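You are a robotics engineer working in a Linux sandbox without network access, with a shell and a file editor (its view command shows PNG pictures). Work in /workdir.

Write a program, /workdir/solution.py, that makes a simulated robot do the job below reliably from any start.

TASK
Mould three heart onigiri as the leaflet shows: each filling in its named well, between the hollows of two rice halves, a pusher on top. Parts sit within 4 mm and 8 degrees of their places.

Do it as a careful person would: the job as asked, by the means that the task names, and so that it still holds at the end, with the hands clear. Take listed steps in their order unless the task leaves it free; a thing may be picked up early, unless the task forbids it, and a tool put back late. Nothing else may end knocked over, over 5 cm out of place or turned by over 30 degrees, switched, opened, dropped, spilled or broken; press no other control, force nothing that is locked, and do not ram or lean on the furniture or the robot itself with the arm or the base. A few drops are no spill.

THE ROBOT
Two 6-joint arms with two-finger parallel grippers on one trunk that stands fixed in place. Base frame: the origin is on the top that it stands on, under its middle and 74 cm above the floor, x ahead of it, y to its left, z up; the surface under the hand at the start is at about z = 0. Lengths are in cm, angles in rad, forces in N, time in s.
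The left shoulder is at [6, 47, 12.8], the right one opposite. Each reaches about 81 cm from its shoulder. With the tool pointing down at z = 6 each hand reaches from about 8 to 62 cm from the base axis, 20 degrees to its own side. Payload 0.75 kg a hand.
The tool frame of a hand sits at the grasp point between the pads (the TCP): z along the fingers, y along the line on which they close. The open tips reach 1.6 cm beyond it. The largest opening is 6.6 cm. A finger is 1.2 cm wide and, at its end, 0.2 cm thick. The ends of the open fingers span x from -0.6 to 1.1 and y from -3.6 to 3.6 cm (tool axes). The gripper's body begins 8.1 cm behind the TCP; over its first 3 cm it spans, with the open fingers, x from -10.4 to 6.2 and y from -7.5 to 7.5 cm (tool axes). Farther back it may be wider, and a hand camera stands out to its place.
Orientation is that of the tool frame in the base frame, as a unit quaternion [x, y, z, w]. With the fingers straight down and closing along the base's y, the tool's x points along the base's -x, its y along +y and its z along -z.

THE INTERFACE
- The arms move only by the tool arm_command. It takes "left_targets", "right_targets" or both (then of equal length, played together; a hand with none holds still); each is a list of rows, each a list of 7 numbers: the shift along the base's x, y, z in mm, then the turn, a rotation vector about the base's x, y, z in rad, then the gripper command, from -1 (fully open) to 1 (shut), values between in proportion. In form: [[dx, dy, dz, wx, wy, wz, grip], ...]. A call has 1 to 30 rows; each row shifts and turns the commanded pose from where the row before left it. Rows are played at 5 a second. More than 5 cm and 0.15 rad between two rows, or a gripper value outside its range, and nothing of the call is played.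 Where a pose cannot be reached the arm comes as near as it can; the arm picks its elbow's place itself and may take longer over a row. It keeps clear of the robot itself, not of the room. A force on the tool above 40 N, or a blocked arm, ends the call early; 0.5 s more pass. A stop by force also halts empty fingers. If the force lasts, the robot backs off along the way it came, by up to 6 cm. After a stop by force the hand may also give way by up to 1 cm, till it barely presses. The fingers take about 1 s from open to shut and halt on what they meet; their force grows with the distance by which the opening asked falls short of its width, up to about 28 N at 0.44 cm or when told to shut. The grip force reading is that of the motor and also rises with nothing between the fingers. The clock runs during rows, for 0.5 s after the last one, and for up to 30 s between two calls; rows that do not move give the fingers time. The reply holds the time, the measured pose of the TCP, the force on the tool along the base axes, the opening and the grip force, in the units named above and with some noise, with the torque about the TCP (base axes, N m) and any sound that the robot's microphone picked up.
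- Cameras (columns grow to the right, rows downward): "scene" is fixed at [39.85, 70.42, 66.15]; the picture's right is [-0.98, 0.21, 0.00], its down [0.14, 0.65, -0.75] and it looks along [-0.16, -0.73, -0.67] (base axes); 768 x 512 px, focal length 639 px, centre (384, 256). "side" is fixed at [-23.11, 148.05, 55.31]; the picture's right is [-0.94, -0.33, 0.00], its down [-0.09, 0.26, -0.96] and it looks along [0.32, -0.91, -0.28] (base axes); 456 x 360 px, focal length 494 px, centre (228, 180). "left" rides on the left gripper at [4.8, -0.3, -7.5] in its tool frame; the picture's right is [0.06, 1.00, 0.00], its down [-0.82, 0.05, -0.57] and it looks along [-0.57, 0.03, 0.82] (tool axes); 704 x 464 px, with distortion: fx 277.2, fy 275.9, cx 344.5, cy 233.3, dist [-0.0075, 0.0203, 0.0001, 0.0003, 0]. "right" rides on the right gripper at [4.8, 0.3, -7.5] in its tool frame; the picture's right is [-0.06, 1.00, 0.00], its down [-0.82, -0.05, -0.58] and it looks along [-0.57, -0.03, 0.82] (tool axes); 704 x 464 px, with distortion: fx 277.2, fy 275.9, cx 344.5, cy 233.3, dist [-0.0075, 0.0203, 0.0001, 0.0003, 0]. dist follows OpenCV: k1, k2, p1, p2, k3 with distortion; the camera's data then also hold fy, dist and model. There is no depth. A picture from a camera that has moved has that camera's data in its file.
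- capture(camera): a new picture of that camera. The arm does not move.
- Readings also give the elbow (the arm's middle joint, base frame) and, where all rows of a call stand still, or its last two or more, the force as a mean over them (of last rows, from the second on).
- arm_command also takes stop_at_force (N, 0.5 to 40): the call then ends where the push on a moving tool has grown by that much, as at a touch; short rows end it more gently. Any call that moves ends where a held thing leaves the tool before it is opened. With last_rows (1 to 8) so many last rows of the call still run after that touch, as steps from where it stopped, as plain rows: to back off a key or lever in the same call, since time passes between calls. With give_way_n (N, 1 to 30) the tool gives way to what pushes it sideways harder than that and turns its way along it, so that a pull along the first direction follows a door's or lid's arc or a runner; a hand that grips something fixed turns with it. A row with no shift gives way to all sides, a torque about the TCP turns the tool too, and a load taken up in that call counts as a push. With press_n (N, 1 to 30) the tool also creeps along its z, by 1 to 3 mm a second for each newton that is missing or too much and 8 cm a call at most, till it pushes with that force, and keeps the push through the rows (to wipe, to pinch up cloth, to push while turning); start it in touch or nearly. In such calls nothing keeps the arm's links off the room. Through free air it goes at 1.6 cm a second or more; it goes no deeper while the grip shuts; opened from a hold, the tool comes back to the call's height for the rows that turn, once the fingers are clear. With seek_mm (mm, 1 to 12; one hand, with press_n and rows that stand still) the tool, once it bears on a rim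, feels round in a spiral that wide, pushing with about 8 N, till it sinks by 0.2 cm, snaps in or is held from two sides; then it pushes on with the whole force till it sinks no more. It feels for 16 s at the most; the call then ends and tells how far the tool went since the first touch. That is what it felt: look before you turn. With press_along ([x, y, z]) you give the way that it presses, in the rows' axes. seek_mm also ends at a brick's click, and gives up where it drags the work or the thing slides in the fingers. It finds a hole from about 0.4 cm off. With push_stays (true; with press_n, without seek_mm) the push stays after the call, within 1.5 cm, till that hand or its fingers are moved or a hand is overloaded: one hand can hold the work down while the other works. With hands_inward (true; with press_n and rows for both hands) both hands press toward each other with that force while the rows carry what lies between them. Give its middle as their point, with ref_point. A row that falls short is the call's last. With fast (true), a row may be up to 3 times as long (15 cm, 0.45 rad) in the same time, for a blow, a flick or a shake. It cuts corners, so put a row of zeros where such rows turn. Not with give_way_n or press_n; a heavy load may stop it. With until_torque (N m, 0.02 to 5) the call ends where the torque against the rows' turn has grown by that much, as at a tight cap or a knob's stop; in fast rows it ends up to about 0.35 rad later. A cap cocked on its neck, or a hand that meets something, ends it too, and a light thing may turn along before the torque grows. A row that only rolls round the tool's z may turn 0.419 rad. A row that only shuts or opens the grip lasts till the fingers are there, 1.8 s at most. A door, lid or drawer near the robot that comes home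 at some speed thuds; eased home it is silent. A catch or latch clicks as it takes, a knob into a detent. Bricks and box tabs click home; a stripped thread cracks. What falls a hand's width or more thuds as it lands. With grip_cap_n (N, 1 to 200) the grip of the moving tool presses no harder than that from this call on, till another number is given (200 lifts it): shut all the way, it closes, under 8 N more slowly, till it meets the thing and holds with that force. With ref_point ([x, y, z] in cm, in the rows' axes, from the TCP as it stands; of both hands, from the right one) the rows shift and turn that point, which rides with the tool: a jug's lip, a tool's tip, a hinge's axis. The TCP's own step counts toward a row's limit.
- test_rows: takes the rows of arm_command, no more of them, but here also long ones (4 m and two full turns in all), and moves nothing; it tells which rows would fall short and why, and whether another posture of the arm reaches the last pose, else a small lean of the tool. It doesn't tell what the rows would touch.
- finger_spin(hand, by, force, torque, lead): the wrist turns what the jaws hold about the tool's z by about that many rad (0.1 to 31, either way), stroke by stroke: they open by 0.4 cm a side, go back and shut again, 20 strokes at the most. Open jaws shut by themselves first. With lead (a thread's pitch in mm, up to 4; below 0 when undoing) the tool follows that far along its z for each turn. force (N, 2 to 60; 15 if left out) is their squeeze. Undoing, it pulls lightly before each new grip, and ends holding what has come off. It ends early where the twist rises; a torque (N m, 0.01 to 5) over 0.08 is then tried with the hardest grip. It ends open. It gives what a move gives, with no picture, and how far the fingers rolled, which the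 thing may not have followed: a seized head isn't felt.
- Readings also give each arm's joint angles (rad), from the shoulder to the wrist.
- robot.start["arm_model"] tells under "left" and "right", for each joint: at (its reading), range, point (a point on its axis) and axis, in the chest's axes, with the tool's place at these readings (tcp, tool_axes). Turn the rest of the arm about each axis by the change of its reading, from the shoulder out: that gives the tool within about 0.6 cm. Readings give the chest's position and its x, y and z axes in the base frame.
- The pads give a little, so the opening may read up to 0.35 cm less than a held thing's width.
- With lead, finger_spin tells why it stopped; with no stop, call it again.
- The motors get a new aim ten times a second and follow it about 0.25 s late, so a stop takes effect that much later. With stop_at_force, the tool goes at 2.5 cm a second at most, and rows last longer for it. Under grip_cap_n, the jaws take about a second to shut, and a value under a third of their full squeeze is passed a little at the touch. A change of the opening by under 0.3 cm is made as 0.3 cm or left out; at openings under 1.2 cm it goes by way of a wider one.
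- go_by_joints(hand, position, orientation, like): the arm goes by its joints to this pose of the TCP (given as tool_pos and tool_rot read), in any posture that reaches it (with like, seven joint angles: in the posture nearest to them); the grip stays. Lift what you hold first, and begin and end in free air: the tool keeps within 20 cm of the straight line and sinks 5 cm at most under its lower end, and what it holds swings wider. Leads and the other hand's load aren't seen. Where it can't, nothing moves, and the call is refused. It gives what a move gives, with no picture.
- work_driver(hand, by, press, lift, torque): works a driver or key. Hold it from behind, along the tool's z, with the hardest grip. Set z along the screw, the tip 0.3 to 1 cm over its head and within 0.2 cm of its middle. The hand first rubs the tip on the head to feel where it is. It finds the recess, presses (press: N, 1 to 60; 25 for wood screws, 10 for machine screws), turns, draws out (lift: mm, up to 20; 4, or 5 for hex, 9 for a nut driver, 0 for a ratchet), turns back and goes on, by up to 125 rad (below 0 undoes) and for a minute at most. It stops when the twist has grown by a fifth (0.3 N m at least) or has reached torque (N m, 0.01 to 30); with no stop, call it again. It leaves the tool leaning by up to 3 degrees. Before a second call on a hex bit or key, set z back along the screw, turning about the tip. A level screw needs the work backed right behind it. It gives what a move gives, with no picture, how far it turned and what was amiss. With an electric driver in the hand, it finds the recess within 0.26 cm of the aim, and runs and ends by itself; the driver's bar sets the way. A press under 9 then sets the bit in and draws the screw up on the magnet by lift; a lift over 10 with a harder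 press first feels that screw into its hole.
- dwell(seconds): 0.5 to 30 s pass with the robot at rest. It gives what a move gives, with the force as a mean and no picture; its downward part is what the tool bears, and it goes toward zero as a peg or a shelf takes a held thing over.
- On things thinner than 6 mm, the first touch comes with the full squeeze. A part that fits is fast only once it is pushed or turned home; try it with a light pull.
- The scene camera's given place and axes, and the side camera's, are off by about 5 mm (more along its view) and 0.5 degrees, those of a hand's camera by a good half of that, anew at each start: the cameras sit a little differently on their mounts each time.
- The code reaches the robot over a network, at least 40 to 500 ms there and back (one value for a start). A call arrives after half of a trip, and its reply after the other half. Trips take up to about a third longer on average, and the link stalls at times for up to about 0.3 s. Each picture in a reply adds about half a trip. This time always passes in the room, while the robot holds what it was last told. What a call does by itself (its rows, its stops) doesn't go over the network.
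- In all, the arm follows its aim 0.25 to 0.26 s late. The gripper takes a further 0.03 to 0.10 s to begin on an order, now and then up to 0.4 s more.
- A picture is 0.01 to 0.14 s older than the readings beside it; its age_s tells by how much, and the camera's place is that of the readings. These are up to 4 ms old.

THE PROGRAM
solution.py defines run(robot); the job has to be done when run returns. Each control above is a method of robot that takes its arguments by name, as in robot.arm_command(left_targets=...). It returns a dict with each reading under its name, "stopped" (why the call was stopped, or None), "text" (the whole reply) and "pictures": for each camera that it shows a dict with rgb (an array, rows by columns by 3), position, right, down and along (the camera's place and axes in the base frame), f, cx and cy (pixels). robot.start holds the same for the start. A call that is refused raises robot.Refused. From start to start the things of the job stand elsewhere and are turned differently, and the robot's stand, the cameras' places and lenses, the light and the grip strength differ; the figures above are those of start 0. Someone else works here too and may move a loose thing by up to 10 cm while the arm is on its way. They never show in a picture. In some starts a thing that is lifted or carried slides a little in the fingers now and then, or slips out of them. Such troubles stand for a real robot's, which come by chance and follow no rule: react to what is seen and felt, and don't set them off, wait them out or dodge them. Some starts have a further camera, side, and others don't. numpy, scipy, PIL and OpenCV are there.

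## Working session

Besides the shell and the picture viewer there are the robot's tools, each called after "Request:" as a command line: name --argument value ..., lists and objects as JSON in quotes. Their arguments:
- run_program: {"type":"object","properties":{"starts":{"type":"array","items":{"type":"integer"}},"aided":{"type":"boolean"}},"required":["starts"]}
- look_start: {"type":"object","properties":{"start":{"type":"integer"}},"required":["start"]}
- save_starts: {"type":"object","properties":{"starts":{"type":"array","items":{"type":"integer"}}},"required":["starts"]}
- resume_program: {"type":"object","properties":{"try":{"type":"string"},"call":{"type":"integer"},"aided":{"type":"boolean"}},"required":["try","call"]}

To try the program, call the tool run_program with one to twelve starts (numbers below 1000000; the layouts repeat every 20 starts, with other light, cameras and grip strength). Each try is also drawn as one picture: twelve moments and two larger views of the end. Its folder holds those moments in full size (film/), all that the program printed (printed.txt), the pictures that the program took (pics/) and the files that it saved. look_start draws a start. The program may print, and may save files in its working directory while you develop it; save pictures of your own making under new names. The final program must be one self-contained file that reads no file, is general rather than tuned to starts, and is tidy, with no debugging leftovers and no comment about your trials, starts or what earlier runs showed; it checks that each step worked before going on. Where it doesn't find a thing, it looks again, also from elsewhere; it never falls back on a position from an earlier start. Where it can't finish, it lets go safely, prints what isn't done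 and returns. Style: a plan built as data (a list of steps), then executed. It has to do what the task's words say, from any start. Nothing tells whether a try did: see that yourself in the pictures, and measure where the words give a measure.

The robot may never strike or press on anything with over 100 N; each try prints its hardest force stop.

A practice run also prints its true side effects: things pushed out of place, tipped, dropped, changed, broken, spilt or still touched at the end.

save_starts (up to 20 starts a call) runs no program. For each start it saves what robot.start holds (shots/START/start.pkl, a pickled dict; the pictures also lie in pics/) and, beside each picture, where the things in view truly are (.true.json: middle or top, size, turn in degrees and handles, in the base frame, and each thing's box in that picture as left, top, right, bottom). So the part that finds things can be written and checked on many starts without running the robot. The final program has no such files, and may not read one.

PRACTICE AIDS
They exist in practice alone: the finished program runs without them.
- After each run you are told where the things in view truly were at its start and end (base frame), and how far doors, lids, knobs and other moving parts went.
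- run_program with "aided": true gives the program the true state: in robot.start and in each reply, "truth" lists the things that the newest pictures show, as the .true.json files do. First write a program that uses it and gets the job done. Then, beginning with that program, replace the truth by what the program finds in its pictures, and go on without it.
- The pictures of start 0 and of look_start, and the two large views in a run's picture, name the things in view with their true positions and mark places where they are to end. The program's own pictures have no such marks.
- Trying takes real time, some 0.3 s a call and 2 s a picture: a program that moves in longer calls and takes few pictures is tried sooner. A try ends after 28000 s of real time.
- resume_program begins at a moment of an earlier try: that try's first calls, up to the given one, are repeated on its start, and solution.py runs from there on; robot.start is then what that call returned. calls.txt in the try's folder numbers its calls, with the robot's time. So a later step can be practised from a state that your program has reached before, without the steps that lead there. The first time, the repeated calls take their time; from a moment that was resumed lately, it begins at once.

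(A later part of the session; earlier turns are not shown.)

View /workdir/tmp/v.png

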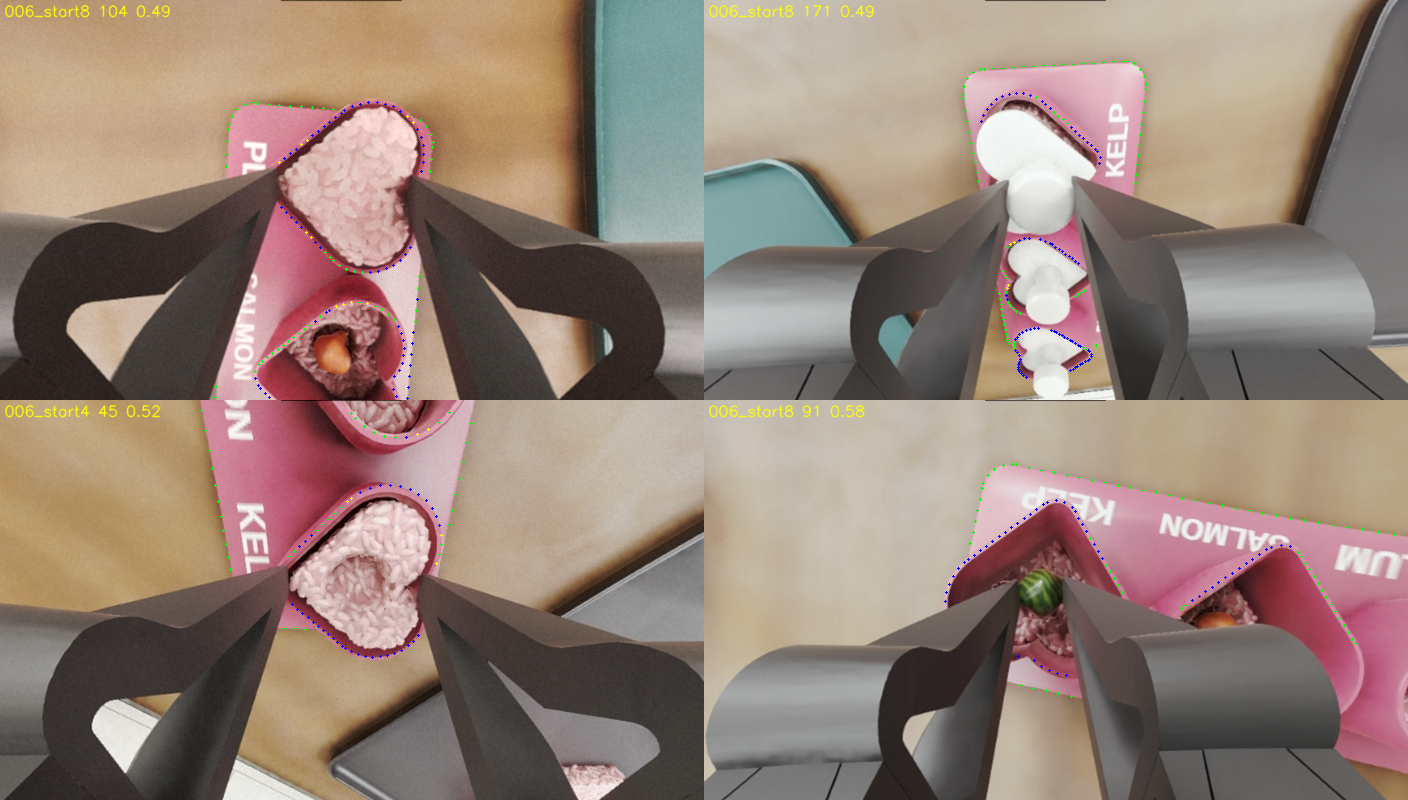

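```bash
cd /workdir; ls; ls src tmp | head -100; wc -l src/*; cat build.sh
```

```text
arm0.py
build.sh
core.py
dev.py
fing.py
geo.py
kin.py
mfit.py
mont.py
old6
pics
runs
shots
solution.py
src
start0
tmp
src:
a_geometry.py
b_shapes.py
c_vision.py
d_chain.py
e_hand.py
f_arm.py
g_belief.py
h_job.py
z_debug.py

tmp:
P.pkl
a.png
calib.py
disc.py
dog.py
dump_006_start0.pkl
dump_006_start1.pkl
dump_006_start16.pkl
dump_006_start2.pkl
dump_006_start4.pkl
dump_006_start8.pkl
f1.txt
f2.txt
fake.py
fcal.pkl
fcal.py
fcal2.py
fcal3.py
flow.py
fv.py
fyaw.py
jb.py
keep_006_start0
keep_006_start1
keep_006_start16
keep_006_start2
keep_006_start4
keep_006_start8
lagfit.py
layouts.txt
leaf.png
m0.png
m1.png
m2.png
m3.png
moulds.png
mounts.pkl
ms.py
o1
o2
plan1.py
reg.pkl
reg.py
reg2.py
reg_006_start0.pkl
reg_006_start1.pkl
reg_006_start16.pkl
reg_006_start2.pkl
reg_006_start4.pkl
reg_006_start8.pkl
replay.py
slides.py
st.py
t1.py
v.png
   96 src/a_geometry.py
  110 src/b_shapes.py
  298 src/c_vision.py
   63 src/d_chain.py
   91 src/e_hand.py
  226 src/f_arm.py
   76 src/g_belief.py
  145 src/h_job.py
  101 src/z_debug.py
 1206 total
#!/bin/bash
# build.sh [tail-file]: core.py = sources; with a tail file also solution.py = sources + debug + tail
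cd /workdir; cat src/[a-y]_*.py > core.py
if [ -n "$1" ]; then cat core.py src/z_debug.py "$1" > solution.py; fi
```

```bash
cd /workdir; cat src/a_geometry.py src/b_shapes.py
```

```text
"""Mould three heart onigiri: lower rice halves, fillings, upper rice halves, pushers.

Lengths are in cm and angles in rad unless a name says degrees. Poses are 4 x 4 matrices.
"""
from collections import namedtuple
from copy import copy

import cv2
import numpy as np
from scipy.spatial.transform import Rotation

X, Y, Z = np.eye(3)
deg = np.radians


# ---------------------------------------------------------------- geometry

def frame(origin=(0, 0, 0), axes=None):
    pose = np.eye(4)
    pose[:3, 3] = origin
    if axes is not None:
        pose[:3, :3] = axes
    return pose


def turn(vector):
    return cv2.Rodrigues(np.asarray(vector, float))[0]


def upright(x, y, z, yaw):
    return frame((x, y, z), turn(Z * yaw))


def inverse(pose):
    return frame(-pose[:3, 3] @ pose[:3, :3], pose[:3, :3].T)


def apply(pose, points):
    return np.asarray(points) @ pose[:3, :3].T + pose[:3, 3]


def gap(goal, pose):
    """The shift and the rotation vector, in base axes, that take pose to goal."""
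    spin = Rotation.from_matrix(goal[:3, :3] @ pose[:3, :3].T).as_rotvec()
    return np.r_[goal[:3, 3] - pose[:3, 3], spin]


def moved(pose, step):
    return frame(pose[:3, 3] + step[:3], turn(step[3:]) @ pose[:3, :3])


def raised(pose, height):
    return frame(Z * height) @ pose


def yaw_of(pose):
    return np.arctan2(pose[1, 0] - pose[0, 1], pose[0, 0] + pose[1, 1])


def tilt_of(pose):
    return np.arccos(np.clip(pose[2, 2], -1, 1))


def length(vectors):
    return np.linalg.norm(vectors, axis=-1)


def unit(vectors):
    return vectors / np.maximum(length(vectors), 1e-9)[..., None]


def angle_about(axis, start, end):
    start, end = start - axis * (axis @ start), end - axis * (axis @ end)
    return np.arctan2(axis @ np.cross(start, end), start @ end)


def angle_between(a, b):
    return np.arccos(np.clip(unit(a) @ unit(b), -1, 1))


def wrapped(angle):
    return (angle + np.pi) % (2 * np.pi) - np.pi


def lattice(*spans):
    ticks = [np.linspace(low, high, count) for low, high, count in spans]
    return np.stack(np.meshgrid(*ticks), -1).reshape(-1, 3)


def depth_inside(hull_of, points):
    """How far each 2D point lies inside the convex hull of others; below 0 outside."""
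    hull = cv2.convexHull(np.float32(hull_of))[:, 0]
    sides = unit(np.roll(hull, -1, axis=0) - hull)
    inward = np.c_[-sides[:, 1], sides[:, 0]]
    return (points @ inward.T - (hull * inward).sum(1)).min(1)


# ---------------------------------------------------------------- the things and their shapes

def arc(start, end, count):
    angles = start + (end - start) * (np.arange(count) + 0.5) / count
    return np.c_[np.cos(angles), np.sin(angles), np.zeros(count)]


def circle(radius, y=0.0, count=36):
    normals = arc(0, 2 * np.pi, count)
    return normals * radius + Y * y, normals


def rounded_box(width, depth, radius):
    points, normals = [], []
    for k in range(4):
        a, b = (width / 2, depth / 2) if k % 2 == 0 else (depth / 2, width / 2)
        side = X * a + Y * np.linspace(radius - b, b - radius, int(3 * b))[:, None]
        corner = arc(0, np.pi / 2, 5)
        quarter = turn(Z * k * np.pi / 2)
        points.append(np.vstack([side, [a - radius, b - radius, 0] + radius * corner]) @ quarter.T)
        normals.append(np.vstack([np.tile(X, (len(side), 1)), corner]) @ quarter.T)
    return np.vstack(points), np.vstack(normals)


LOBE, LOBE_RADIUS = np.array([1.25, 0.96, 0]), 1.44
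POINT, POINT_RADIUS = np.array([0, -2.1, 0]), 0.3
FLANK = (np.arctan2(*(LOBE - POINT)[1::-1]) - np.pi / 2
         - np.arcsin((LOBE_RADIUS - POINT_RADIUS) / length(LOBE - POINT)))


def heart(grow=0.0, centre=(0, 0, 0)):
    """Points and outward normals of the heart, its lobes towards +y, grown all round."""
    big, small = LOBE_RADIUS + grow, POINT_RADIUS + grow
    point, flank = arc(-np.pi / 2, FLANK, 2), arc(FLANK, FLANK, 13)
    lobe = arc(FLANK, np.pi - np.arccos(LOBE[0] / big) - 0.1, 18)
    straight = np.linspace(POINT + small * flank[0], LOBE + big * flank[0], len(flank))
    points = np.vstack([POINT + small * point, straight, LOBE + big * lobe])
    normals = np.vstack([point, flank, lobe])
    mirror = np.array([-1, 1, 1])
    return (np.vstack([points, points[::-1] * mirror]) + centre,
            np.vstack([normals, normals[::-1] * mirror]))


class Contour:
    """An outline swept through rings of (growth, height), with the cue that shows its edge."""

    def __init__(self, outline, rings, cue=None, roughness=0.02):
        points, self.normals = outline
        self.rings = np.array([points + grow * self.normals + Z * z for grow, z in rings])
        self.cue, self.roughness = cue, roughness


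Shape = namedtuple("Shape", "kind contours radius height")


def lump(cue, radius, flare):
    """A filling; its radius, and how that grows with height, are Fourier series of the angle."""
    angles = np.linspace(0, 2 * np.pi, 48, endpoint=False)
    waves = np.array([wave(k * angles) for k in range(5) for wave in (np.cos, np.sin)])
    waves = np.delete(waves, 1, axis=0).T
    points = (waves @ radius)[:, None] * np.c_[waves[:, 1:3], 0 * angles]
    normals = unit(np.cross(np.roll(points, -1, axis=0) - np.roll(points, 1, axis=0), Z))
    rings = [(grow + (z - 0.8) * (waves[:, :3] @ flare)[:, None], z)
             for grow, z in [(-0.23, 0.15), (0, 0.5), (0, 0.9), (-0.13, 1.25), (-0.4, 1.5)]]
    return Shape("filling", [Contour((points, normals), rings, cue, 0.06)], 0.85, 1.6)


TRAY_FLOOR, TRAY_RIM, WELL_FLOOR, RIM = 0.4, 1.3, 1.0, 5.1
RICE_HEIGHT, HOLLOW_DEPTH = 1.6, 0.8
LIP, MOUTH = 0.43, 0.3
WELLS = {name: np.array([7.39 * k, 0.745, 0])
         for k, name in enumerate(("plum", "salmon", "kelp"), start=-1)}

MOULD = Shape("mould",
              [Contour(rounded_box(23.16, 10.35, 1.4), [(0, 0), (0, WELL_FLOOR)], "pink")]
              + [Contour(heart(LIP, at), [(0, RIM)], "lip") for at in WELLS.values()]
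              + [Contour(heart(LIP, at), [(0.1, WELL_FLOOR), (0.05, RIM)]) for at in WELLS.values()],
              11.0, RIM)
RICE = Shape("rice", [Contour(heart(), [(0, 0.2), (0, 1.33)], "pale", 0.05)], 2.4, RICE_HEIGHT)
SHADED_RICE = RICE._replace(contours=[Contour(heart(), [(0, 0.2), (0, 1.33)], "bland", 0.07)])
PUSHER = Shape("pusher", [Contour(heart(0.01), [(0, 0.05), (0, 0.46)], "pale"),
                          Contour(circle(1.17, 0.04), [(0, 2.45), (0, 3.42)], "pale"),
                          Contour(circle(0.75), [(0, 0.4), (0, 2.4)])], 2.4, 3.6)
FILLINGS = {
    "plum": lump("plum", [0.8, -0.1, -0.07, -0.01, -0.1, 0.06, -0.05, 0, -0.02], [-0.09, 0.1, 0]),
    "salmon": lump("salmon", [0.83, 0.04, 0, 0.02, 0.04, -0.02, 0, 0, -0.04], [0.17, 0.11, 0.3]),
    "kelp": lump("kelp", [0.81, 0.02, -0.07, 0.03, 0.02, 0.03, -0.02, 0, 0.03], [0, -0.05, 0.16])}


class Thing:
    """Something on the table; the origin of its pose lies under its middle.

    `shown` is the share of its outline that was in view when it was last looked for, and
    `support` the share of that at which the picture had an edge.
    """

    def __init__(self, name, shape, pose):
        self.name, self.shape, self.pose = name, shape, pose
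        self.shown, self.support = 0.0, 0.0

    def __str__(self):
        return self.name

    @property
    def at(self):
        return self.pose[:3, 3]

    def shift(self, step):
        self.pose = moved(self.pose, step)
```

```bash
cd /workdir; cat src/c_vision.py
```

```text
# ---------------------------------------------------------------- pictures

FINGER_EDGES = np.array([[[1.70, 2.50, -3.05], [0.83, 0.17, 1.80]],
                         [[0.83, 0.00, 1.80], [-0.22, 0.00, 1.80]],
                         [[-0.22, 0.00, 1.80], [-2.48, 0.66, -4.32]]])
FINGER_BODY = np.array([[1.7, 2.5, -3.05], [0.83, 0.17, 1.8], [0.83, 0, 1.8], [-0.22, 0, 1.8],
                        [-3.0, 0.8, -5.7], [1.5, 0.9, -7.0], [1.8, 6.0, -6.0], [2.35, 3.0, -4.1]])
EDGE_CONTRAST = 0.03
WORK_SPAN = (9, 49)
HUES = {"plum": 0, "salmon": 42, "kelp": 95, "bland": 150, "pink": 290}


def sample(image, pixels):
    flat = np.float32(pixels).reshape(len(pixels), -1, 2)
    values = cv2.remap(image, flat, None, cv2.INTER_LINEAR, borderMode=cv2.BORDER_REPLICATE)
    return values.reshape(pixels.shape[:-1] + image.shape[2:])


def camera_pose(picture):
    axes = np.array([picture["right"], picture["down"], picture["along"]], float).T
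    return frame(picture["position"], Rotation.from_matrix(axes).as_matrix())


def peaks(response, offsets):
    """The best offset of each row, the nearer ones preferred, and its response."""
    nearness = 1 - 0.4 * (offsets / offsets[-1]) ** 2
    k = np.clip((response * nearness).argmax(1), 1, len(offsets) - 2)
    a, b, c = (response[np.arange(len(k)), k + i] for i in (-1, 0, 1))
    fraction = np.clip(0.5 * (a - c) / np.minimum(a - 2 * b + c, -1e-6), -1, 1)
    return offsets[k] + fraction * (offsets[1] - offsets[0]), b


class View:
    """One picture of a hand's camera, with the best estimate of where that hand truly was."""

    def __init__(self, picture, tool, mount, opening):
        self.rgb = cv2.GaussianBlur(np.float32(picture["rgb"]), (0, 0), 0.8)
        self.focal = np.array([picture["f"], picture.get("fy", picture["f"])])
        self.centre = np.array([picture["cx"], picture["cy"]])
        self.lens = np.array(picture.get("dist", np.zeros(5)), float)
        self.tool, self.mount, self.opening = tool, mount, opening
        self.tone = np.log(self.rgb + 20)
        self.cues = {name: self.tone @ np.float32(1.15 * np.cos(deg(hue - np.array([0, 120, 240]))))
                     for name, hue in HUES.items()}
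        self.cues.update(pale=self.rgb.min(2) / 160, lip=self.tone[..., 1].copy())
        self.fields = {}
        self.clear = self.clear_of_fingers()

    @property
    def camera(self):
        return self.tool @ self.mount

    def pixels(self, points):
        local = apply(inverse(self.camera), points)
        flat = np.clip(local[..., :2] / np.maximum(local[..., 2:], 0.2), -6, 6)
        x, y = flat[..., 0], flat[..., 1]
        k1, k2, p1, p2, k3 = self.lens
        r2 = np.minimum(x * x + y * y, 3.0)
        radial = 1 + r2 * (k1 + r2 * (k2 + r2 * k3))
        bent = np.stack([x * radial + 2 * p1 * x * y + p2 * (r2 + 2 * x * x),
                         y * radial + 2 * p2 * x * y + p1 * (r2 + 2 * y * y)], -1)
        return bent * self.focal + self.centre

    def slopes(self, points, normals):
        """Pixels along each picture normal for a cm of each point along the base axes."""
        base = self.pixels(points)
        return np.stack([((self.pixels(points + 0.01 * axis) - base) * normals).sum(1) / 0.01
                         for axis in (X, Y, Z)], 1)

    def finger(self, points, sign):
        return apply(self.tool, (points + Y * self.opening / 2) * [1, sign, 1])

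    def clear_of_fingers(self):
        """For each pixel, its distance from the fingers and from the picture's border."""
        free = np.zeros(self.rgb.shape[:2], np.uint8)
        free[2:-1, 1:-1] = 1
        for sign in (-1, 1):
            cv2.fillPoly(free, [np.int32(self.pixels(self.finger(FINGER_BODY, sign)))], 0)
        return cv2.distanceTransform(free, cv2.DIST_L2, 3)

    def contrast(self, pixels, normals):
        """The step in colour across each pixel, whichever way it goes."""
        return length(sample(self.tone, pixels + 1.5 * normals)
                      - sample(self.tone, pixels - 1.5 * normals))

    def sharpness(self, points, normals, shifts):
        """For each shift of an outline, how well it then lies on edges."""
        return np.minimum(self.contrast(self.pixels(points + shifts[:, None]), normals), 0.4).mean(1)

    def find_mount(self):
        """Corrects the camera's place on the hand by the fingers' edges; returns the support."""
        along = np.linspace(0.1, 0.9, 24)[:, None]
        lines = [self.finger(edge, sign) for sign in (-1, 1) for edge in FINGER_EDGES]
        points = np.vstack([a + (b - a) * along for a, b in lines])
        ahead = np.vstack([a + (b - a) * (along + 0.01) for a, b in lines])
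        normals = unit(self.pixels(ahead) - self.pixels(points))[:, ::-1] * [1, -1]

        def follow_fingers(shift):
            self.mount = frame(-shift @ self.tool[:3, :3]) @ self.mount

        shifts = lattice(*[(-0.84, 0.84, 15)] * 3)
        follow_fingers(shifts[self.sharpness(points, normals, shifts).argmax()])
        for reach in (4, 3, 2, 2):
            offsets = np.arange(-reach, reach + 0.1, 0.5)
            profile = self.pixels(points)[:, None] + offsets[:, None] * normals[:, None]
            misses, strength = peaks(self.contrast(profile, normals[:, None]), offsets)
            weights = np.sqrt(np.minimum(strength, 0.5) / (1 + (3 * misses / reach) ** 2))
            slopes = self.slopes(points, normals) * weights[:, None]
            follow_fingers(np.linalg.lstsq(slopes, misses * weights, rcond=None)[0])
        self.clear = self.clear_of_fingers()
        return np.mean((abs(misses) < 1) & (strength > 0.2))

    def silhouette(self, contour, pose):
        """The contour's outermost points in the picture, and their outward normals there."""
        rings = apply(pose, contour.rings)
        pixels = self.pixels(rings)
        outward = contour.normals @ pose[:3, :3].T
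        tangent = self.pixels(rings[-1] + 0.01 * np.cross(pose[:3, 2], outward)) - pixels[-1]
        normals = unit(tangent)[:, ::-1] * [-1, 1]
        ring, index = (pixels * normals).sum(-1).argmax(0), np.arange(len(normals))
        return rings[ring, index], normals

    def solids(self, things):
        """What may hide other things: each contour's pixels and its top."""
        solids = []
        for thing in things:
            for contour in thing.shape.contours:
                if contour.cue not in ("pink", "lip"):
                    points = apply(thing.pose, contour.rings).reshape(-1, 3)
                    ahead = unit(points - self.camera[:3, 3]) @ self.camera[:3, 2] > 0.3
                    if ahead.sum() > 8:
                        solids.append((contour, thing, self.pixels(points[ahead]),
                                       points[:, 2].max()))
        return solids

    def outline(self, thing, solids, margin=4):
        """The thing's edge points that nothing hides, as (contour, points, normals)."""
        parts, total, own = [], 0, self.solids([thing])
        for contour in thing.shape.contours:
            if contour.cue is None:
                continue
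            points, normals = self.silhouette(contour, thing.pose)
            pixels, shown = self.pixels(points), np.ones(len(points), bool)
            for other, _, hull, top in own:
                if other is not contour:
                    behind = (points[:, 2] < top - 0.2) | (other.cue == contour.cue)
                    shown &= ~behind | (depth_inside(hull, pixels) < -margin)
            total += shown.sum()
            shown &= sample(self.clear, pixels) > margin
            for _, owner, hull, top in solids:
                behind = shown & (points[:, 2] < top - 0.2)
                if owner is not thing and behind.any():
                    shown &= ~behind | (depth_inside(hull, pixels) < -margin)
            if shown.any():
                parts.append((contour, points[shown], normals[shown]))
        thing.shown = sum(len(points) for _, points, _ in parts) / max(total, 1)
        return parts

    def edges(self, cue, points, normals, reach):
        """How far along its normal each point's edge lies, and whether there is one."""
        offsets = np.arange(-int(2 * reach) - 5, int(2 * reach) + 6) / 2
        profile = self.pixels(points)[:, None] + offsets[:, None] * normals[:, None]
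        sideways = (normals[:, ::-1] * [1, -1])[:, None]
        values = sum(sample(self.cues[cue], profile + k * sideways) for k in (-1.5, 0, 1.5)) / 3
        if cue == "lip":
            response = values[:, 5:-5] - np.maximum(values[:, :-10], values[:, 10:])
        else:
            response = values[:, 2:-8] - values[:, 8:-2]
        misses, strength = peaks(response, offsets[5:-5])
        return misses, strength > EDGE_CONTRAST * (1 if cue == "lip" else 2)

    def field(self, cue):
        """A blurred and levelled map of the cue's edges, to search in."""
        if cue not in self.fields:
            image = self.cues[cue]
            if cue == "lip":
                ridge = np.maximum(image - cv2.GaussianBlur(image, (0, 0), 2.5), 0)
                field = cv2.GaussianBlur(cv2.dilate(ridge / (ridge + 0.05), None), (0, 0), 1.5)
            else:
                soft = cv2.GaussianBlur(image, (0, 0), 2.0)
                slope = -np.dstack(np.gradient(soft)[::-1])
                field = slope / (length(slope)[..., None] + 0.03)
            field[self.clear < 3] = 0
            self.fields[cue] = np.float32(field)
        return self.fields[cue]

    def search(self, thing, others, radius, swing):
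        """Slides and turns a thing on its support to where its edges suit the picture best."""
        start, hiding = thing.pose, self.solids(others)
        step = max(2.5 * length(thing.at - self.camera[:3, 3]) / self.focal[0], radius / 12)
        count, turns = round(radius / step), round(swing * max(thing.shape.radius, 2) / 0.33)
        shifts = lattice(*[(-count * step, count * step, 2 * count + 1)] * 2, (0, 0, 1))
        shifts = shifts[length(shifts) <= radius + step / 2]
        best, least = start, np.inf
        for yaw in np.linspace(-swing, swing, 2 * turns + 1) if turns else [0]:
            thing.pose = moved(start, np.r_[0, 0, 0, Z * yaw])
            scores, count = np.zeros(len(shifts)), 10
            for contour, points, normals in self.outline(thing, hiding):
                values = sample(self.field(contour.cue), self.pixels(points[::2] + shifts[:, None]))
                scores += (values if values.ndim == 2 else (values * normals[::2]).sum(2)).sum(1)
                count += values.shape[1]
            costs = 0.03 * length(shifts) / radius - scores / count
            if costs.min() < least:
                best, least = frame(shifts[costs.argmin()]) @ thing.pose, costs.min()
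        thing.pose = best

    def measure(self, things, others, reach):
        """How far the edges lie off the outlines, and how that changes with hand and things."""
        solids, width = self.solids(things + others), 6 + 6 * len(things)
        rows, misses, shares = [np.zeros((0, width))], [[]], [np.zeros((0, len(things)))]
        for k, thing in enumerate(things):
            outline = self.outline(thing, solids)
            share = np.eye(len(things))[k] / max(sum(len(points) for _, points, _ in outline), 12)
            for contour, points, normals in outline:
                slopes = self.slopes(points, normals)
                noise = np.hypot(1, contour.roughness * length(slopes).mean())
                miss, found = self.edges(contour.cue, points, normals, max(reach, 2.5 * noise))
                points, slopes = points[found], slopes[found] / noise
                row = np.zeros((len(points), width))
                row[:, :6] = -np.c_[slopes, np.cross(points - self.tool[:3, 3], slopes)]
                row[:, 6 * k + 6:6 * k + 12] = np.c_[slopes, np.cross(points - thing.at, slopes)]
                rows.append(row)
                misses.append(miss[found] / noise)
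                shares.append(np.tile(share, (len(points), 1)))
        return np.vstack(rows), np.concatenate(misses), np.vstack(shares)

    def fit(self, things, expected, covariance, others):
        """Fits the hand and the things to the edges, given where they are expected and how surely.

        Returns what the picture adds to that prior, as the two terms of a Kalman update.
        """
        priors = [self.tool] + expected
        for reach in (8, 6, 4, 3, 2.5):
            rows, misses, shares = self.measure(things, others, reach)
            poses = [self.tool] + [thing.pose for thing in things]
            step = np.concatenate([gap(pose, prior) for pose, prior in zip(poses, priors)])
            misses = misses + rows @ step
            for scale in (reach, reach / 2, reach / 3, reach / 3):
                weighted = rows.T / (1 + ((misses - rows @ step) / scale) ** 2) / 2
                gain = np.linalg.solve(np.eye(len(step)) + weighted @ rows @ covariance, weighted)
                step = covariance @ gain @ misses
            self.tool, *poses = map(moved, priors, step.reshape(-1, 6))
            for thing, pose, support in zip(things, poses, (abs(misses - rows @ step) < 1.8) @ shares):
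                thing.pose, thing.support = pose, support
        return gain @ misses, gain @ rows

    def best_spin(self, thing):
        """By how much to turn a roundish thing so that its slight bulges suit the picture."""
        def misfit(spin):
            turned = Thing(thing.name, thing.shape, thing.pose @ upright(0, 0, 0, spin))
            rows, misses, _ = self.measure([turned], [], 7)
            rows = np.c_[rows[:, 6:8], np.ones(len(rows))]
            misses = misses - rows @ np.linalg.lstsq(rows, misses, rcond=None)[0]
            return (np.minimum(abs(misses), 2).sum() + 2) / (len(misses) + 1)

        return min(deg(np.arange(-180, 180, 10)), key=misfit)

    def spots(self, shape, others):
        """Places on the table where something of that shape's colour and size stands out."""
        x, y, _ = self.camera[:3, 3]
        plane = lattice((*WORK_SPAN, 161), (y - 30, y + 30, 241), (1.5, 1.5, 1)).reshape(241, 161, 3)
        free = self.clear.copy()
        for _, _, pixels, _ in self.solids(others):
            cv2.fillConvexPoly(free, cv2.convexHull(np.int32(pixels)), 0)
        pixels = self.pixels(plane)
        seen = np.float32(sample(free, pixels) > 2)
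        values = sample(self.cues[shape.contours[0].cue], pixels) * seen
        size, reach = min(shape.radius, 8) / 0.25, int((1.2 * shape.radius + 0.9) / 0.25)
        values, weights = (cv2.GaussianBlur(image, (0, 0), 0.3 * size) for image in (values, seen))
        values = np.where(seen, values / (weights + 1e-4), -9).astype(np.float32)
        ring = cv2.circle(np.zeros((2 * reach + 1,) * 2, np.uint8), (reach, reach), reach, 1)
        contrast = values - cv2.dilate(values, ring)
        chosen = (contrast > 0.08) & (contrast == cv2.dilate(contrast, np.ones((reach, reach))))
        return plane[chosen][np.argsort(-contrast[chosen])][:10]

    def mean(self, cue, thing, points):
        """The cue's mean over points given in the thing's frame."""
        return sample(self.cues[cue], self.pixels(apply(thing.pose, points))).mean()

    def trace(self, thing):
        """The very outline that this picture shows of a thing, as points and picture normals."""
        points, normals = [np.zeros((0, 3))], [np.zeros((0, 2))]
        for contour, near, outward in self.outline(thing, [], margin=6):
            slopes = self.slopes(near, outward)
            reach = 3 + 2 * contour.roughness * length(slopes).mean()
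            miss, found = self.edges(contour.cue, near, outward, reach)
            points.append((near + slopes * (miss / length(slopes) ** 2)[:, None])[found])
            normals.append(outward[found])
        return np.vstack(points), np.vstack(normals)

    def through(self, opening):
        """The same picture, with all but what shows through an opening masked."""
        view, inside = copy(self), np.zeros(self.clear.shape, np.uint8)
        cv2.fillPoly(inside, [np.int32(self.pixels(opening))], 1)
        view.clear = np.minimum(self.clear, cv2.distanceTransform(inside, cv2.DIST_L2, 3))
        view.fields = {}
        return view
```

```bash
cd /workdir; cat src/d_chain.py src/e_hand.py src/f_arm.py
```

```text
# ---------------------------------------------------------------- kinematics

JOINTS = [0, 1, 3, 4, 5, 6]


class Chain:
    """The six joints of one arm: base, shoulder, elbow, forearm roll, wrist bend, hand roll."""

    def __init__(self, model, chest):
        self.home = np.array(model["at"])[JOINTS]
        self.limits = np.array(model["range"])[JOINTS].T
        self.points = apply(chest, np.array(model["point"])[JOINTS])
        self.axes = unit(np.array(model["axis"])[JOINTS]) @ chest[:3, :3].T
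        axes = Rotation.from_matrix(np.array(model["tool_axes"]).T).as_matrix()
        self.tool = chest @ frame(model["tcp"], axes)
        self.shoulder, self.elbow, self.wrist = self.points[[1, 2, 4]]
        self.wrist_in_tool = apply(inverse(self.tool), self.wrist)

    def links(self, posture):
        pose, poses = np.eye(4), []
        for axis, point, angle in zip(self.axes, self.points, posture - self.home):
            spin = turn(axis * angle)
            pose = pose @ frame(point - spin @ point, spin)
            poses.append(pose)
        return poses

    def pose(self, posture):
        return self.links(posture)[-1] @ self.tool

    def jacobian(self, posture):
        links = self.links(posture)
        axes = np.array([link[:3, :3] @ axis for link, axis in zip(links, self.axes)])
        points = np.array([apply(link, point) for link, point in zip(links, self.points)])
        return np.c_[np.cross(axes, (links[-1] @ self.tool)[:3, 3] - points), axes].T

    def stretch(self, pose):
        """The wrist's distance from the shoulder with the tool at this pose."""
        return length(apply(pose, self.wrist_in_tool) - self.shoulder)

    def solve(self, pose):
        """The posture for a tool pose, with the elbow up and the wrist bent down."""
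        base, shoulder, elbow, roll, bend, hand = self.axes
        upper, fore = self.shoulder - self.elbow, self.wrist - self.elbow
        reach, wanted = self.wrist - self.shoulder, apply(pose, self.wrist_in_tool) - self.shoulder
        cosine = (upper @ upper + fore @ fore - wanted @ wanted) / (2 * length(upper) * length(fore))
        inner = angle_about(elbow, upper, fore)
        steps = [angle_about(base, reach, wanted), 0, np.arccos(np.clip(cosine, -1, 1))]
        steps[2] = np.sign(inner) * steps[2] - inner
        steps[1] = angle_about(shoulder, turn(elbow * steps[2]) @ fore - upper,
                               turn(-base * steps[0]) @ wanted)
        arm = turn(base * steps[0]) @ turn(shoulder * steps[1]) @ turn(elbow * steps[2])
        rest = arm.T @ pose[:3, :3] @ self.tool[:3, :3].T
        steps.append(angle_about(roll, hand, rest @ hand))
        rest = turn(-roll * steps[3]) @ rest
        steps.append(angle_about(bend, hand, rest @ hand))
        steps.append(angle_about(hand, bend, turn(-bend * steps[4]) @ rest @ bend))
        return wrapped(self.home + steps)

    def slack(self, posture):
        """How far the nearest joint is from the end of its range."""
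        return min((posture - self.limits[0]).min(), (self.limits[1] - posture).min())


# ---------------------------------------------------------------- the hand, its grips and its room

HAND_BODY = np.vstack([lattice((-10.4, 6.2, 8), (-3, 3, 3), (-12, -8.1, 2)),
                       lattice((-4, 3, 3), (-7.5, 7.5, 7), (-11, -8.1, 2)),
                       lattice((-2.5, 2, 2), (-6, 6, 5), (-6, -4, 2)),
                       lattice((-3.5, 3.5, 2), (-3.5, 3.5, 2), (-23, -14, 3))])
TIP, PAD = np.array([-0.22, 0, 1.8]), np.array([0.2, 0, 1.55])
WIDE_OPEN, STRETCH = 6.6, 58.5
LEAFLET_FOOT, LEAFLET_LEAN, LEAFLET_SPAN = 50.0, 0.56, (-29, 25)
POLE = np.array([0, 2])


def fingers(opening):
    """Points along the outer edges of both fingers, in the tool frame."""
    up = np.linspace(0, 3.6, 25)
    return np.vstack([np.c_[x, sign * (opening / 2 + 0.17 + 0.47 * up), TIP[2] - up]
                      for sign in (-1, 1) for x in (-0.22 - 0.38 * up, 0.83 + 0.19 * up)])


def pointing(heading, tilt):
    """Tool axes with the camera towards the heading and the tips leaning that way."""
    return turn(Z * heading) @ turn(-Y * tilt) @ np.diag([1.0, -1.0, -1.0])


def heading_of(pose):
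    return np.arctan2(-pose[0, 1], pose[1, 1]) + np.pi


def distance_to(things, points):
    """How near any of the points comes to any of the things."""
    nearest = np.inf
    for thing in things:
        local = apply(inverse(thing.pose), points)
        if thing.shape is MOULD:
            aside = length(np.maximum(abs(local - WELLS["salmon"])[:, :2] - (10.7, 3.1), 0))
        else:
            aside = np.maximum(length(local[:, :2]) - 1.2 * thing.shape.radius, 0)
        above = np.maximum(local[:, 2] - thing.shape.height, 0)
        nearest = min(nearest, np.hypot(aside, above).min())
    return nearest


def room_around(pose, things):
    """The free space round the hand's body: to the trays, leaflet, camera pole and things."""
    points = apply(pose, HAND_BODY)
    x, y, z = points.T
    leaflet = np.maximum((LEAFLET_FOOT + LEAFLET_LEAN * z - x) / np.hypot(1, LEAFLET_LEAN),
                         np.maximum(LEAFLET_SPAN[0] - y, y - LEAFLET_SPAN[1]) + 1.5)
    return min(z.min() - TRAY_RIM, leaflet.min(), length(points[:, :2] - POLE).min() - 7,
               distance_to(things, points))


Pinch = namedtuple("Pinch", "centre heading width cost")
Handling = namedtuple("Handling", "pinches tips opening force release")


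def heart_pinches():
    normal = arc(FLANK, FLANK, 1)[0]
    half = LOBE[0] * normal[0]
    centre = LOBE * [-1, 1, 1] + half * normal
    flanks = [Pinch(centre * [sign, 1, 1], sign * FLANK + side, 2 * (half + LOBE_RADIUS), 0)
              for sign in (1, -1) for side in (np.pi / 2, -np.pi / 2)]
    return flanks + [Pinch(np.zeros(3), heading, 4.7, 2) for heading in (0, np.pi)]


def round_pinches(width):
    return [Pinch(np.zeros(3), deg(heading), width, 0) for heading in range(0, 360, 15)]


HANDLING = {"rice": Handling(heart_pinches(), 0.9, WIDE_OPEN, 4, 0.7),
            "filling": Handling(round_pinches(1.7), 0.6, 3.6, 3, 0.45),
            "pusher": Handling(round_pinches(2.35), 2.4, 4.6, 10, 0.7)}


def grip_pose(pinch, tilt, tips):
    """The tool's pose in the frame of the part that it pinches with its tips at that height."""
    axes = pointing(pinch.heading, tilt)
    x, y, _ = pinch.centre - axes @ PAD
    return frame((x, y, tips - axes[2] @ TIP), axes)


def release_height(grip, opening, seat):
    """How low a held part gets over its seat in a well before the fingers near the mould."""
    points = apply(grip, fingers(opening))
    wall, outward = heart(MOUTH - 0.22)
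    nearest = length(points[:, None, :2] - wall[:, :2]).argmin(1)
    inside = ((wall[nearest] - points) * outward[nearest]).sum(1) > 0
    floor = np.where(inside, WELL_FLOOR + RICE_HEIGHT, RIM)
    return max(seat + 0.1, (floor + 0.2 - points[:, 2]).max())


# ---------------------------------------------------------------- one arm

class Trouble(Exception):
    """A move or a check did not go as it should."""


SAG = np.array([0, 0.021, 0.011, 0, 0, 0])
PLAY = np.array([0.005, 0.039, 0.016, 0.004, 0.006, 0.006])
SCATTER = np.array([0.0017, 0.003, 0.003, 0.003, 0.003, 0.003])
TOLERANCE = np.array([0.06, 0.06, 0.11, deg(1.2), deg(1.2), deg(1.0)])
JOINT_ERRORS = deg([0.7, 0.7, 0.5, 2.2, 2.0, 3.0])
BASE_ERRORS = np.r_[0.5, 0.3, 0.2, deg([0.5, 0.4, 0.2])]
HAND_ERRORS = np.r_[0.1, 0.1, 0.2, deg([0.3, 0.3, 0.3])]
PASSING_ERRORS = np.r_[0.06, 0.06, 0.05, deg([0.25, 0.25, 0.2])]


def glide(start, goal, spin=0.0):
    """Poses from start to goal that turn about the vertical by spin on the way."""
    step = gap(frame(goal[:3, 3], turn(-Z * spin) @ goal[:3, :3]), start)
    count = int(max(length(step[:3]) / 3.5, (length(step[3:]) + abs(spin)) / 0.125)) + 1
    return [moved(moved(start, step * k / count), np.r_[0, 0, 0, Z * spin * k / count])
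            for k in range(1, count + 1)]


class Lag:
    """A Kalman filter on each joint's sag and play, by which it comes to rest off its aim."""

    def __init__(self):
        self.terms = np.c_[SAG, PLAY / 2]
        self.variance = np.array([np.diag([0.01, 0.001 + 0.07 * play]) ** 2 for play in PLAY])

    def expected(self, way):
        return self.terms[:, 0] - way * self.terms[:, 1]

    def learn(self, lag, way, driven, travel):
        self.variance[:, 0, 0] += (0.02 * travel) ** 2 + 0.0012 ** 2
        slope = np.c_[np.ones(6), -way] * driven[:, None]
        spread = np.einsum("jab,jb->ja", self.variance, slope)
        gain = spread / ((slope * spread).sum(1) + SCATTER ** 2)[:, None]
        self.terms += gain * (lag - self.expected(way))[:, None]
        self.variance -= gain[:, :, None] * spread[:, None]


class Error:
    """Six numbers by which an arm differs from its model."""

    def __init__(self, belief, spread):
        self.value = np.zeros(6)
        belief.loosen(self, spread)

    def shift(self, step):
        self.value = self.value + step


class Arm:
    """Steers one arm joint by joint, so that each joint's sag and play can be made up for.

    `posture` is what the motors read and `aim` what they were last told. The tool truly lies
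    elsewhere, by errors in the joints, the base and the hand, and one that passes with the
    posture; the pictures tell them.
    """

    def __init__(self, robot, side, belief):
        self.robot, self.side, self.belief = robot, side, belief
        start = robot.start
        axes = Rotation.from_matrix(np.array(start["chest axes"]).T).as_matrix()
        self.chain = Chain(start["arm_model"][side], frame(start["chest position"], axes))
        self.posture, self.aim = self.chain.home, self.chain.home - SAG
        self.lag, self.way, self.last_seen = Lag(), np.zeros(6), self.posture
        self.joints, self.base, self.hand, self.passing = (
            Error(belief, spread)
            for spread in (JOINT_ERRORS, BASE_ERRORS, HAND_ERRORS, PASSING_ERRORS))
        self.nominal_mount = inverse(self.chain.tool) @ camera_pose(start["pictures"][side])
        self.mount, self.mount_support = self.nominal_mount, 0.0
        self.grip, self.opening = -1.0, start[side + "_grip_width"]
        self.outward = np.sign(self.chain.shoulder[1])

    def ends(self):
        """What the errors add before and after the chain of joints."""
        foot = frame(self.chain.points[0])
        return (moved(foot, self.base.value) @ inverse(foot),
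                moved(frame(), self.hand.value + self.passing.value))

    @property
    def tool(self):
        base, hand = self.ends()
        return base @ self.chain.pose(self.posture + self.joints.value) @ hand

    def error_slopes(self):
        """How the tool moves with each of the errors."""
        tool, base = self.tool, np.eye(6)
        base[:3, 3:] = np.cross(np.eye(3), tool[:3, 3] - self.chain.points[0]).T
        hand = np.kron(np.eye(2), tool[:3, :3])
        return {self.joints: self.chain.jacobian(self.posture + self.joints.value),
                self.base: base, self.hand: hand, self.passing: hand}

    def chain_end(self, pose):
        base, hand = self.ends()
        return inverse(base) @ pose @ inverse(hand)

    def posture_for(self, pose):
        return self.chain.solve(self.chain_end(pose)) - self.joints.value

    def within_reach(self, pose):
        """The pose, drawn level towards the shoulder as far as the arm's reach needs."""
        wrist = apply(self.chain_end(pose), self.chain.wrist_in_tool) - self.chain.shoulder
        excess = length(wrist[:2]) - np.sqrt(max(STRETCH ** 2 - wrist[2] ** 2, 0))
        return frame(-unit(wrist * [1, 1, 0]) * max(excess, 0)) @ pose

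    def strain(self, pose, things):
        """0 for an easy pose, rising as reach, joint range or room run out, infinite beyond."""
        posture = self.posture_for(pose)
        reserves = np.array([(STRETCH + 0.4 - self.chain.stretch(self.chain_end(pose))) / 5.5,
                             (self.chain.slack(posture) - 0.06) / 0.32,
                             (posture[4] - 0.25) / 0.35, (room_around(pose, things) - 1) / 2])
        return np.inf if reserves.min() < 0 else 4 * np.sum(np.maximum(1 - reserves, 0) ** 2)

    def send(self, aims, **options):
        """Plays the postures as rows and takes the readings."""
        rows = []
        for aim in aims:
            size = gap(self.chain.pose(aim), self.chain.pose(self.aim))
            count = int(max(length(size[:3]) / 4.7, length(size[3:]) / 0.143)) + 1
            poses = [self.chain.pose(q) for q in np.linspace(self.aim, aim, count + 1)]
            rows += [[*(gap(b, a) * [10, 10, 10, 1, 1, 1]).tolist(), self.grip]
                     for a, b in zip(poses, poses[1:])]
            self.aim = aim
        for first in range(0, len(rows), 30):
            options[self.side + "_targets"] = rows[first:first + 30]
            reply = self.robot.arm_command(**options)
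            self.opening = reply[self.side + "_grip_width"]
            self.posture = np.array(reply[self.side + "_joint angles"])[JOINTS]
            if reply["stopped"]:
                self.aim, self.lag, self.way = self.posture, Lag(), np.zeros(6)
                raise Trouble(f"the {self.side} arm stopped: {reply['stopped']}")

    def follow(self, postures):
        """Moves through the postures, each joint led by its sag and half its play."""
        before, reached, aims = self.posture, self.posture, [self.aim]
        for posture in postures:
            moving = abs(posture - reached) > 0.0007
            self.way = np.where(moving, np.sign(posture - reached), self.way)
            reached = np.where(moving, posture, reached)
            aims.append(np.where(moving, posture - self.lag.expected(self.way), aims[-1]))
        self.send(aims[1:] + aims[-1:])
        travel = length(self.posture - before)
        self.lag.learn(self.posture - self.aim, self.way, reached != before, travel)

    def error(self, goal):
        """How far the tool is from a pose, in tolerances."""
        return abs(gap(goal, self.tool) / TOLERANCE).max()

    def settle(self, goal, tries=1):
        """Brings the tool to a pose nearby; shoulder and elbow rest where the others will do."""
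        for _ in range(tries):
            if self.error(goal) < 1:
                return
            error = gap(goal, self.tool) / TOLERANCE
            jacobian = self.chain.jacobian(self.posture) / TOLERANCE[:, None]
            posture = self.posture_for(goal)
            for used in ([1, 0, 0, 1, 1, 1], [1, 1, 0, 1, 1, 1]):
                step = np.linalg.lstsq(jacobian * used, error, rcond=None)[0]
                if abs(error).max() < 8 and abs(jacobian @ step - error).max() < 0.7:
                    posture = self.posture + step * used
                    break
            if self.chain.slack(posture) < 0.02 or abs(posture - self.posture).max() > 1:
                raise Trouble(f"the {self.side} arm is at the end of its range")
            count = int(length(gap(goal, self.tool)[:3]) / 1.2) + 1
            self.follow(np.linspace(self.posture, posture, count + 1)[1:])

    def routes(self, goal, height):
        """Ways up to that height, across and down, which turn the hand at different places."""
        start = self.tool
        up, over = (raised(pose, max(height - pose[2, 3], 0)) for pose in (start, goal))
        by_joints = ((self.posture_for(over) - self.posture) * self.chain.axes[:, 2])[[0, 5]].sum()
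        spin = by_joints + wrapped(heading_of(goal) - heading_of(start) - by_joints)
        hub = np.array([30, 24 * self.outward, max(up[2, 3], over[2, 3])])
        for place in (None, up[:3, 3], over[:3, 3], hub):
            first, last = (pose if place is None else frame(place, pose[:3, :3])
                           for pose in (up, over))
            route = (glide(start, up) + glide(up, first) + glide(first, last, spin)
                     + glide(last, over) + glide(over, goal))
            yield [self.within_reach(pose) for pose in route]

    def travel(self, goal, height, things):
        """Goes to a far pose by the easiest route; what the hand holds stays level."""
        best, least, start = None, np.inf, self.tool
        for route in self.routes(goal, height):
            postures = np.array([self.posture] + [self.posture_for(pose) for pose in route])
            if len(route) / 30 < least and abs(np.diff(postures, axis=0)).max() < 0.6:
                away = [pose for pose in route if length(gap(pose, start)[:2]) > 2
                        or length(gap(pose, start)[3:]) > 0.1] or route[-1:]
                cost = len(route) / 30 + max(self.strain(pose, things) for pose in away)
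                if cost < least:
                    best, least = postures, cost
        if best is None:
            raise Trouble(f"the {self.side} arm has no free way")
        self.follow(best[1:][np.r_[abs(np.diff(best[:-1], axis=0)).max(1) > 1e-4, True]])

    def set_opening(self, opening):
        grip = float(np.clip(1 - 2 * opening / WIDE_OPEN, -1, 1))
        if grip != self.grip:
            self.grip = grip
            self.send([self.aim] * 2)

    def squeeze(self, force):
        self.grip = 1.0
        self.send([self.aim] * 4, grip_cap_n=force)

    def view_of(self, picture):
        """The picture as a view; the open fingers in it tell how the camera sits on the hand."""
        self.posture = self.chain.solve(camera_pose(picture) @ inverse(self.nominal_mount))
        kept = np.exp(-0.05 - 2 * length(self.posture - self.last_seen))
        self.belief.loosen(self.passing, PASSING_ERRORS * np.sqrt(1 - kept ** 2), kept)
        self.passing.value, self.last_seen = kept * self.passing.value, self.posture
        if self.grip == -1 and self.mount_support < 0.9 and self.tool[2, 3] > 15:
            view = View(picture, self.tool, self.nominal_mount, self.opening)
            support = view.find_mount()
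            if support > self.mount_support + 0.05:
                self.mount, self.mount_support = view.mount, support
        return View(picture, self.tool, self.mount, self.opening)

    def look(self):
        return self.view_of(self.robot.capture(camera=self.side)["pictures"][self.side])
```

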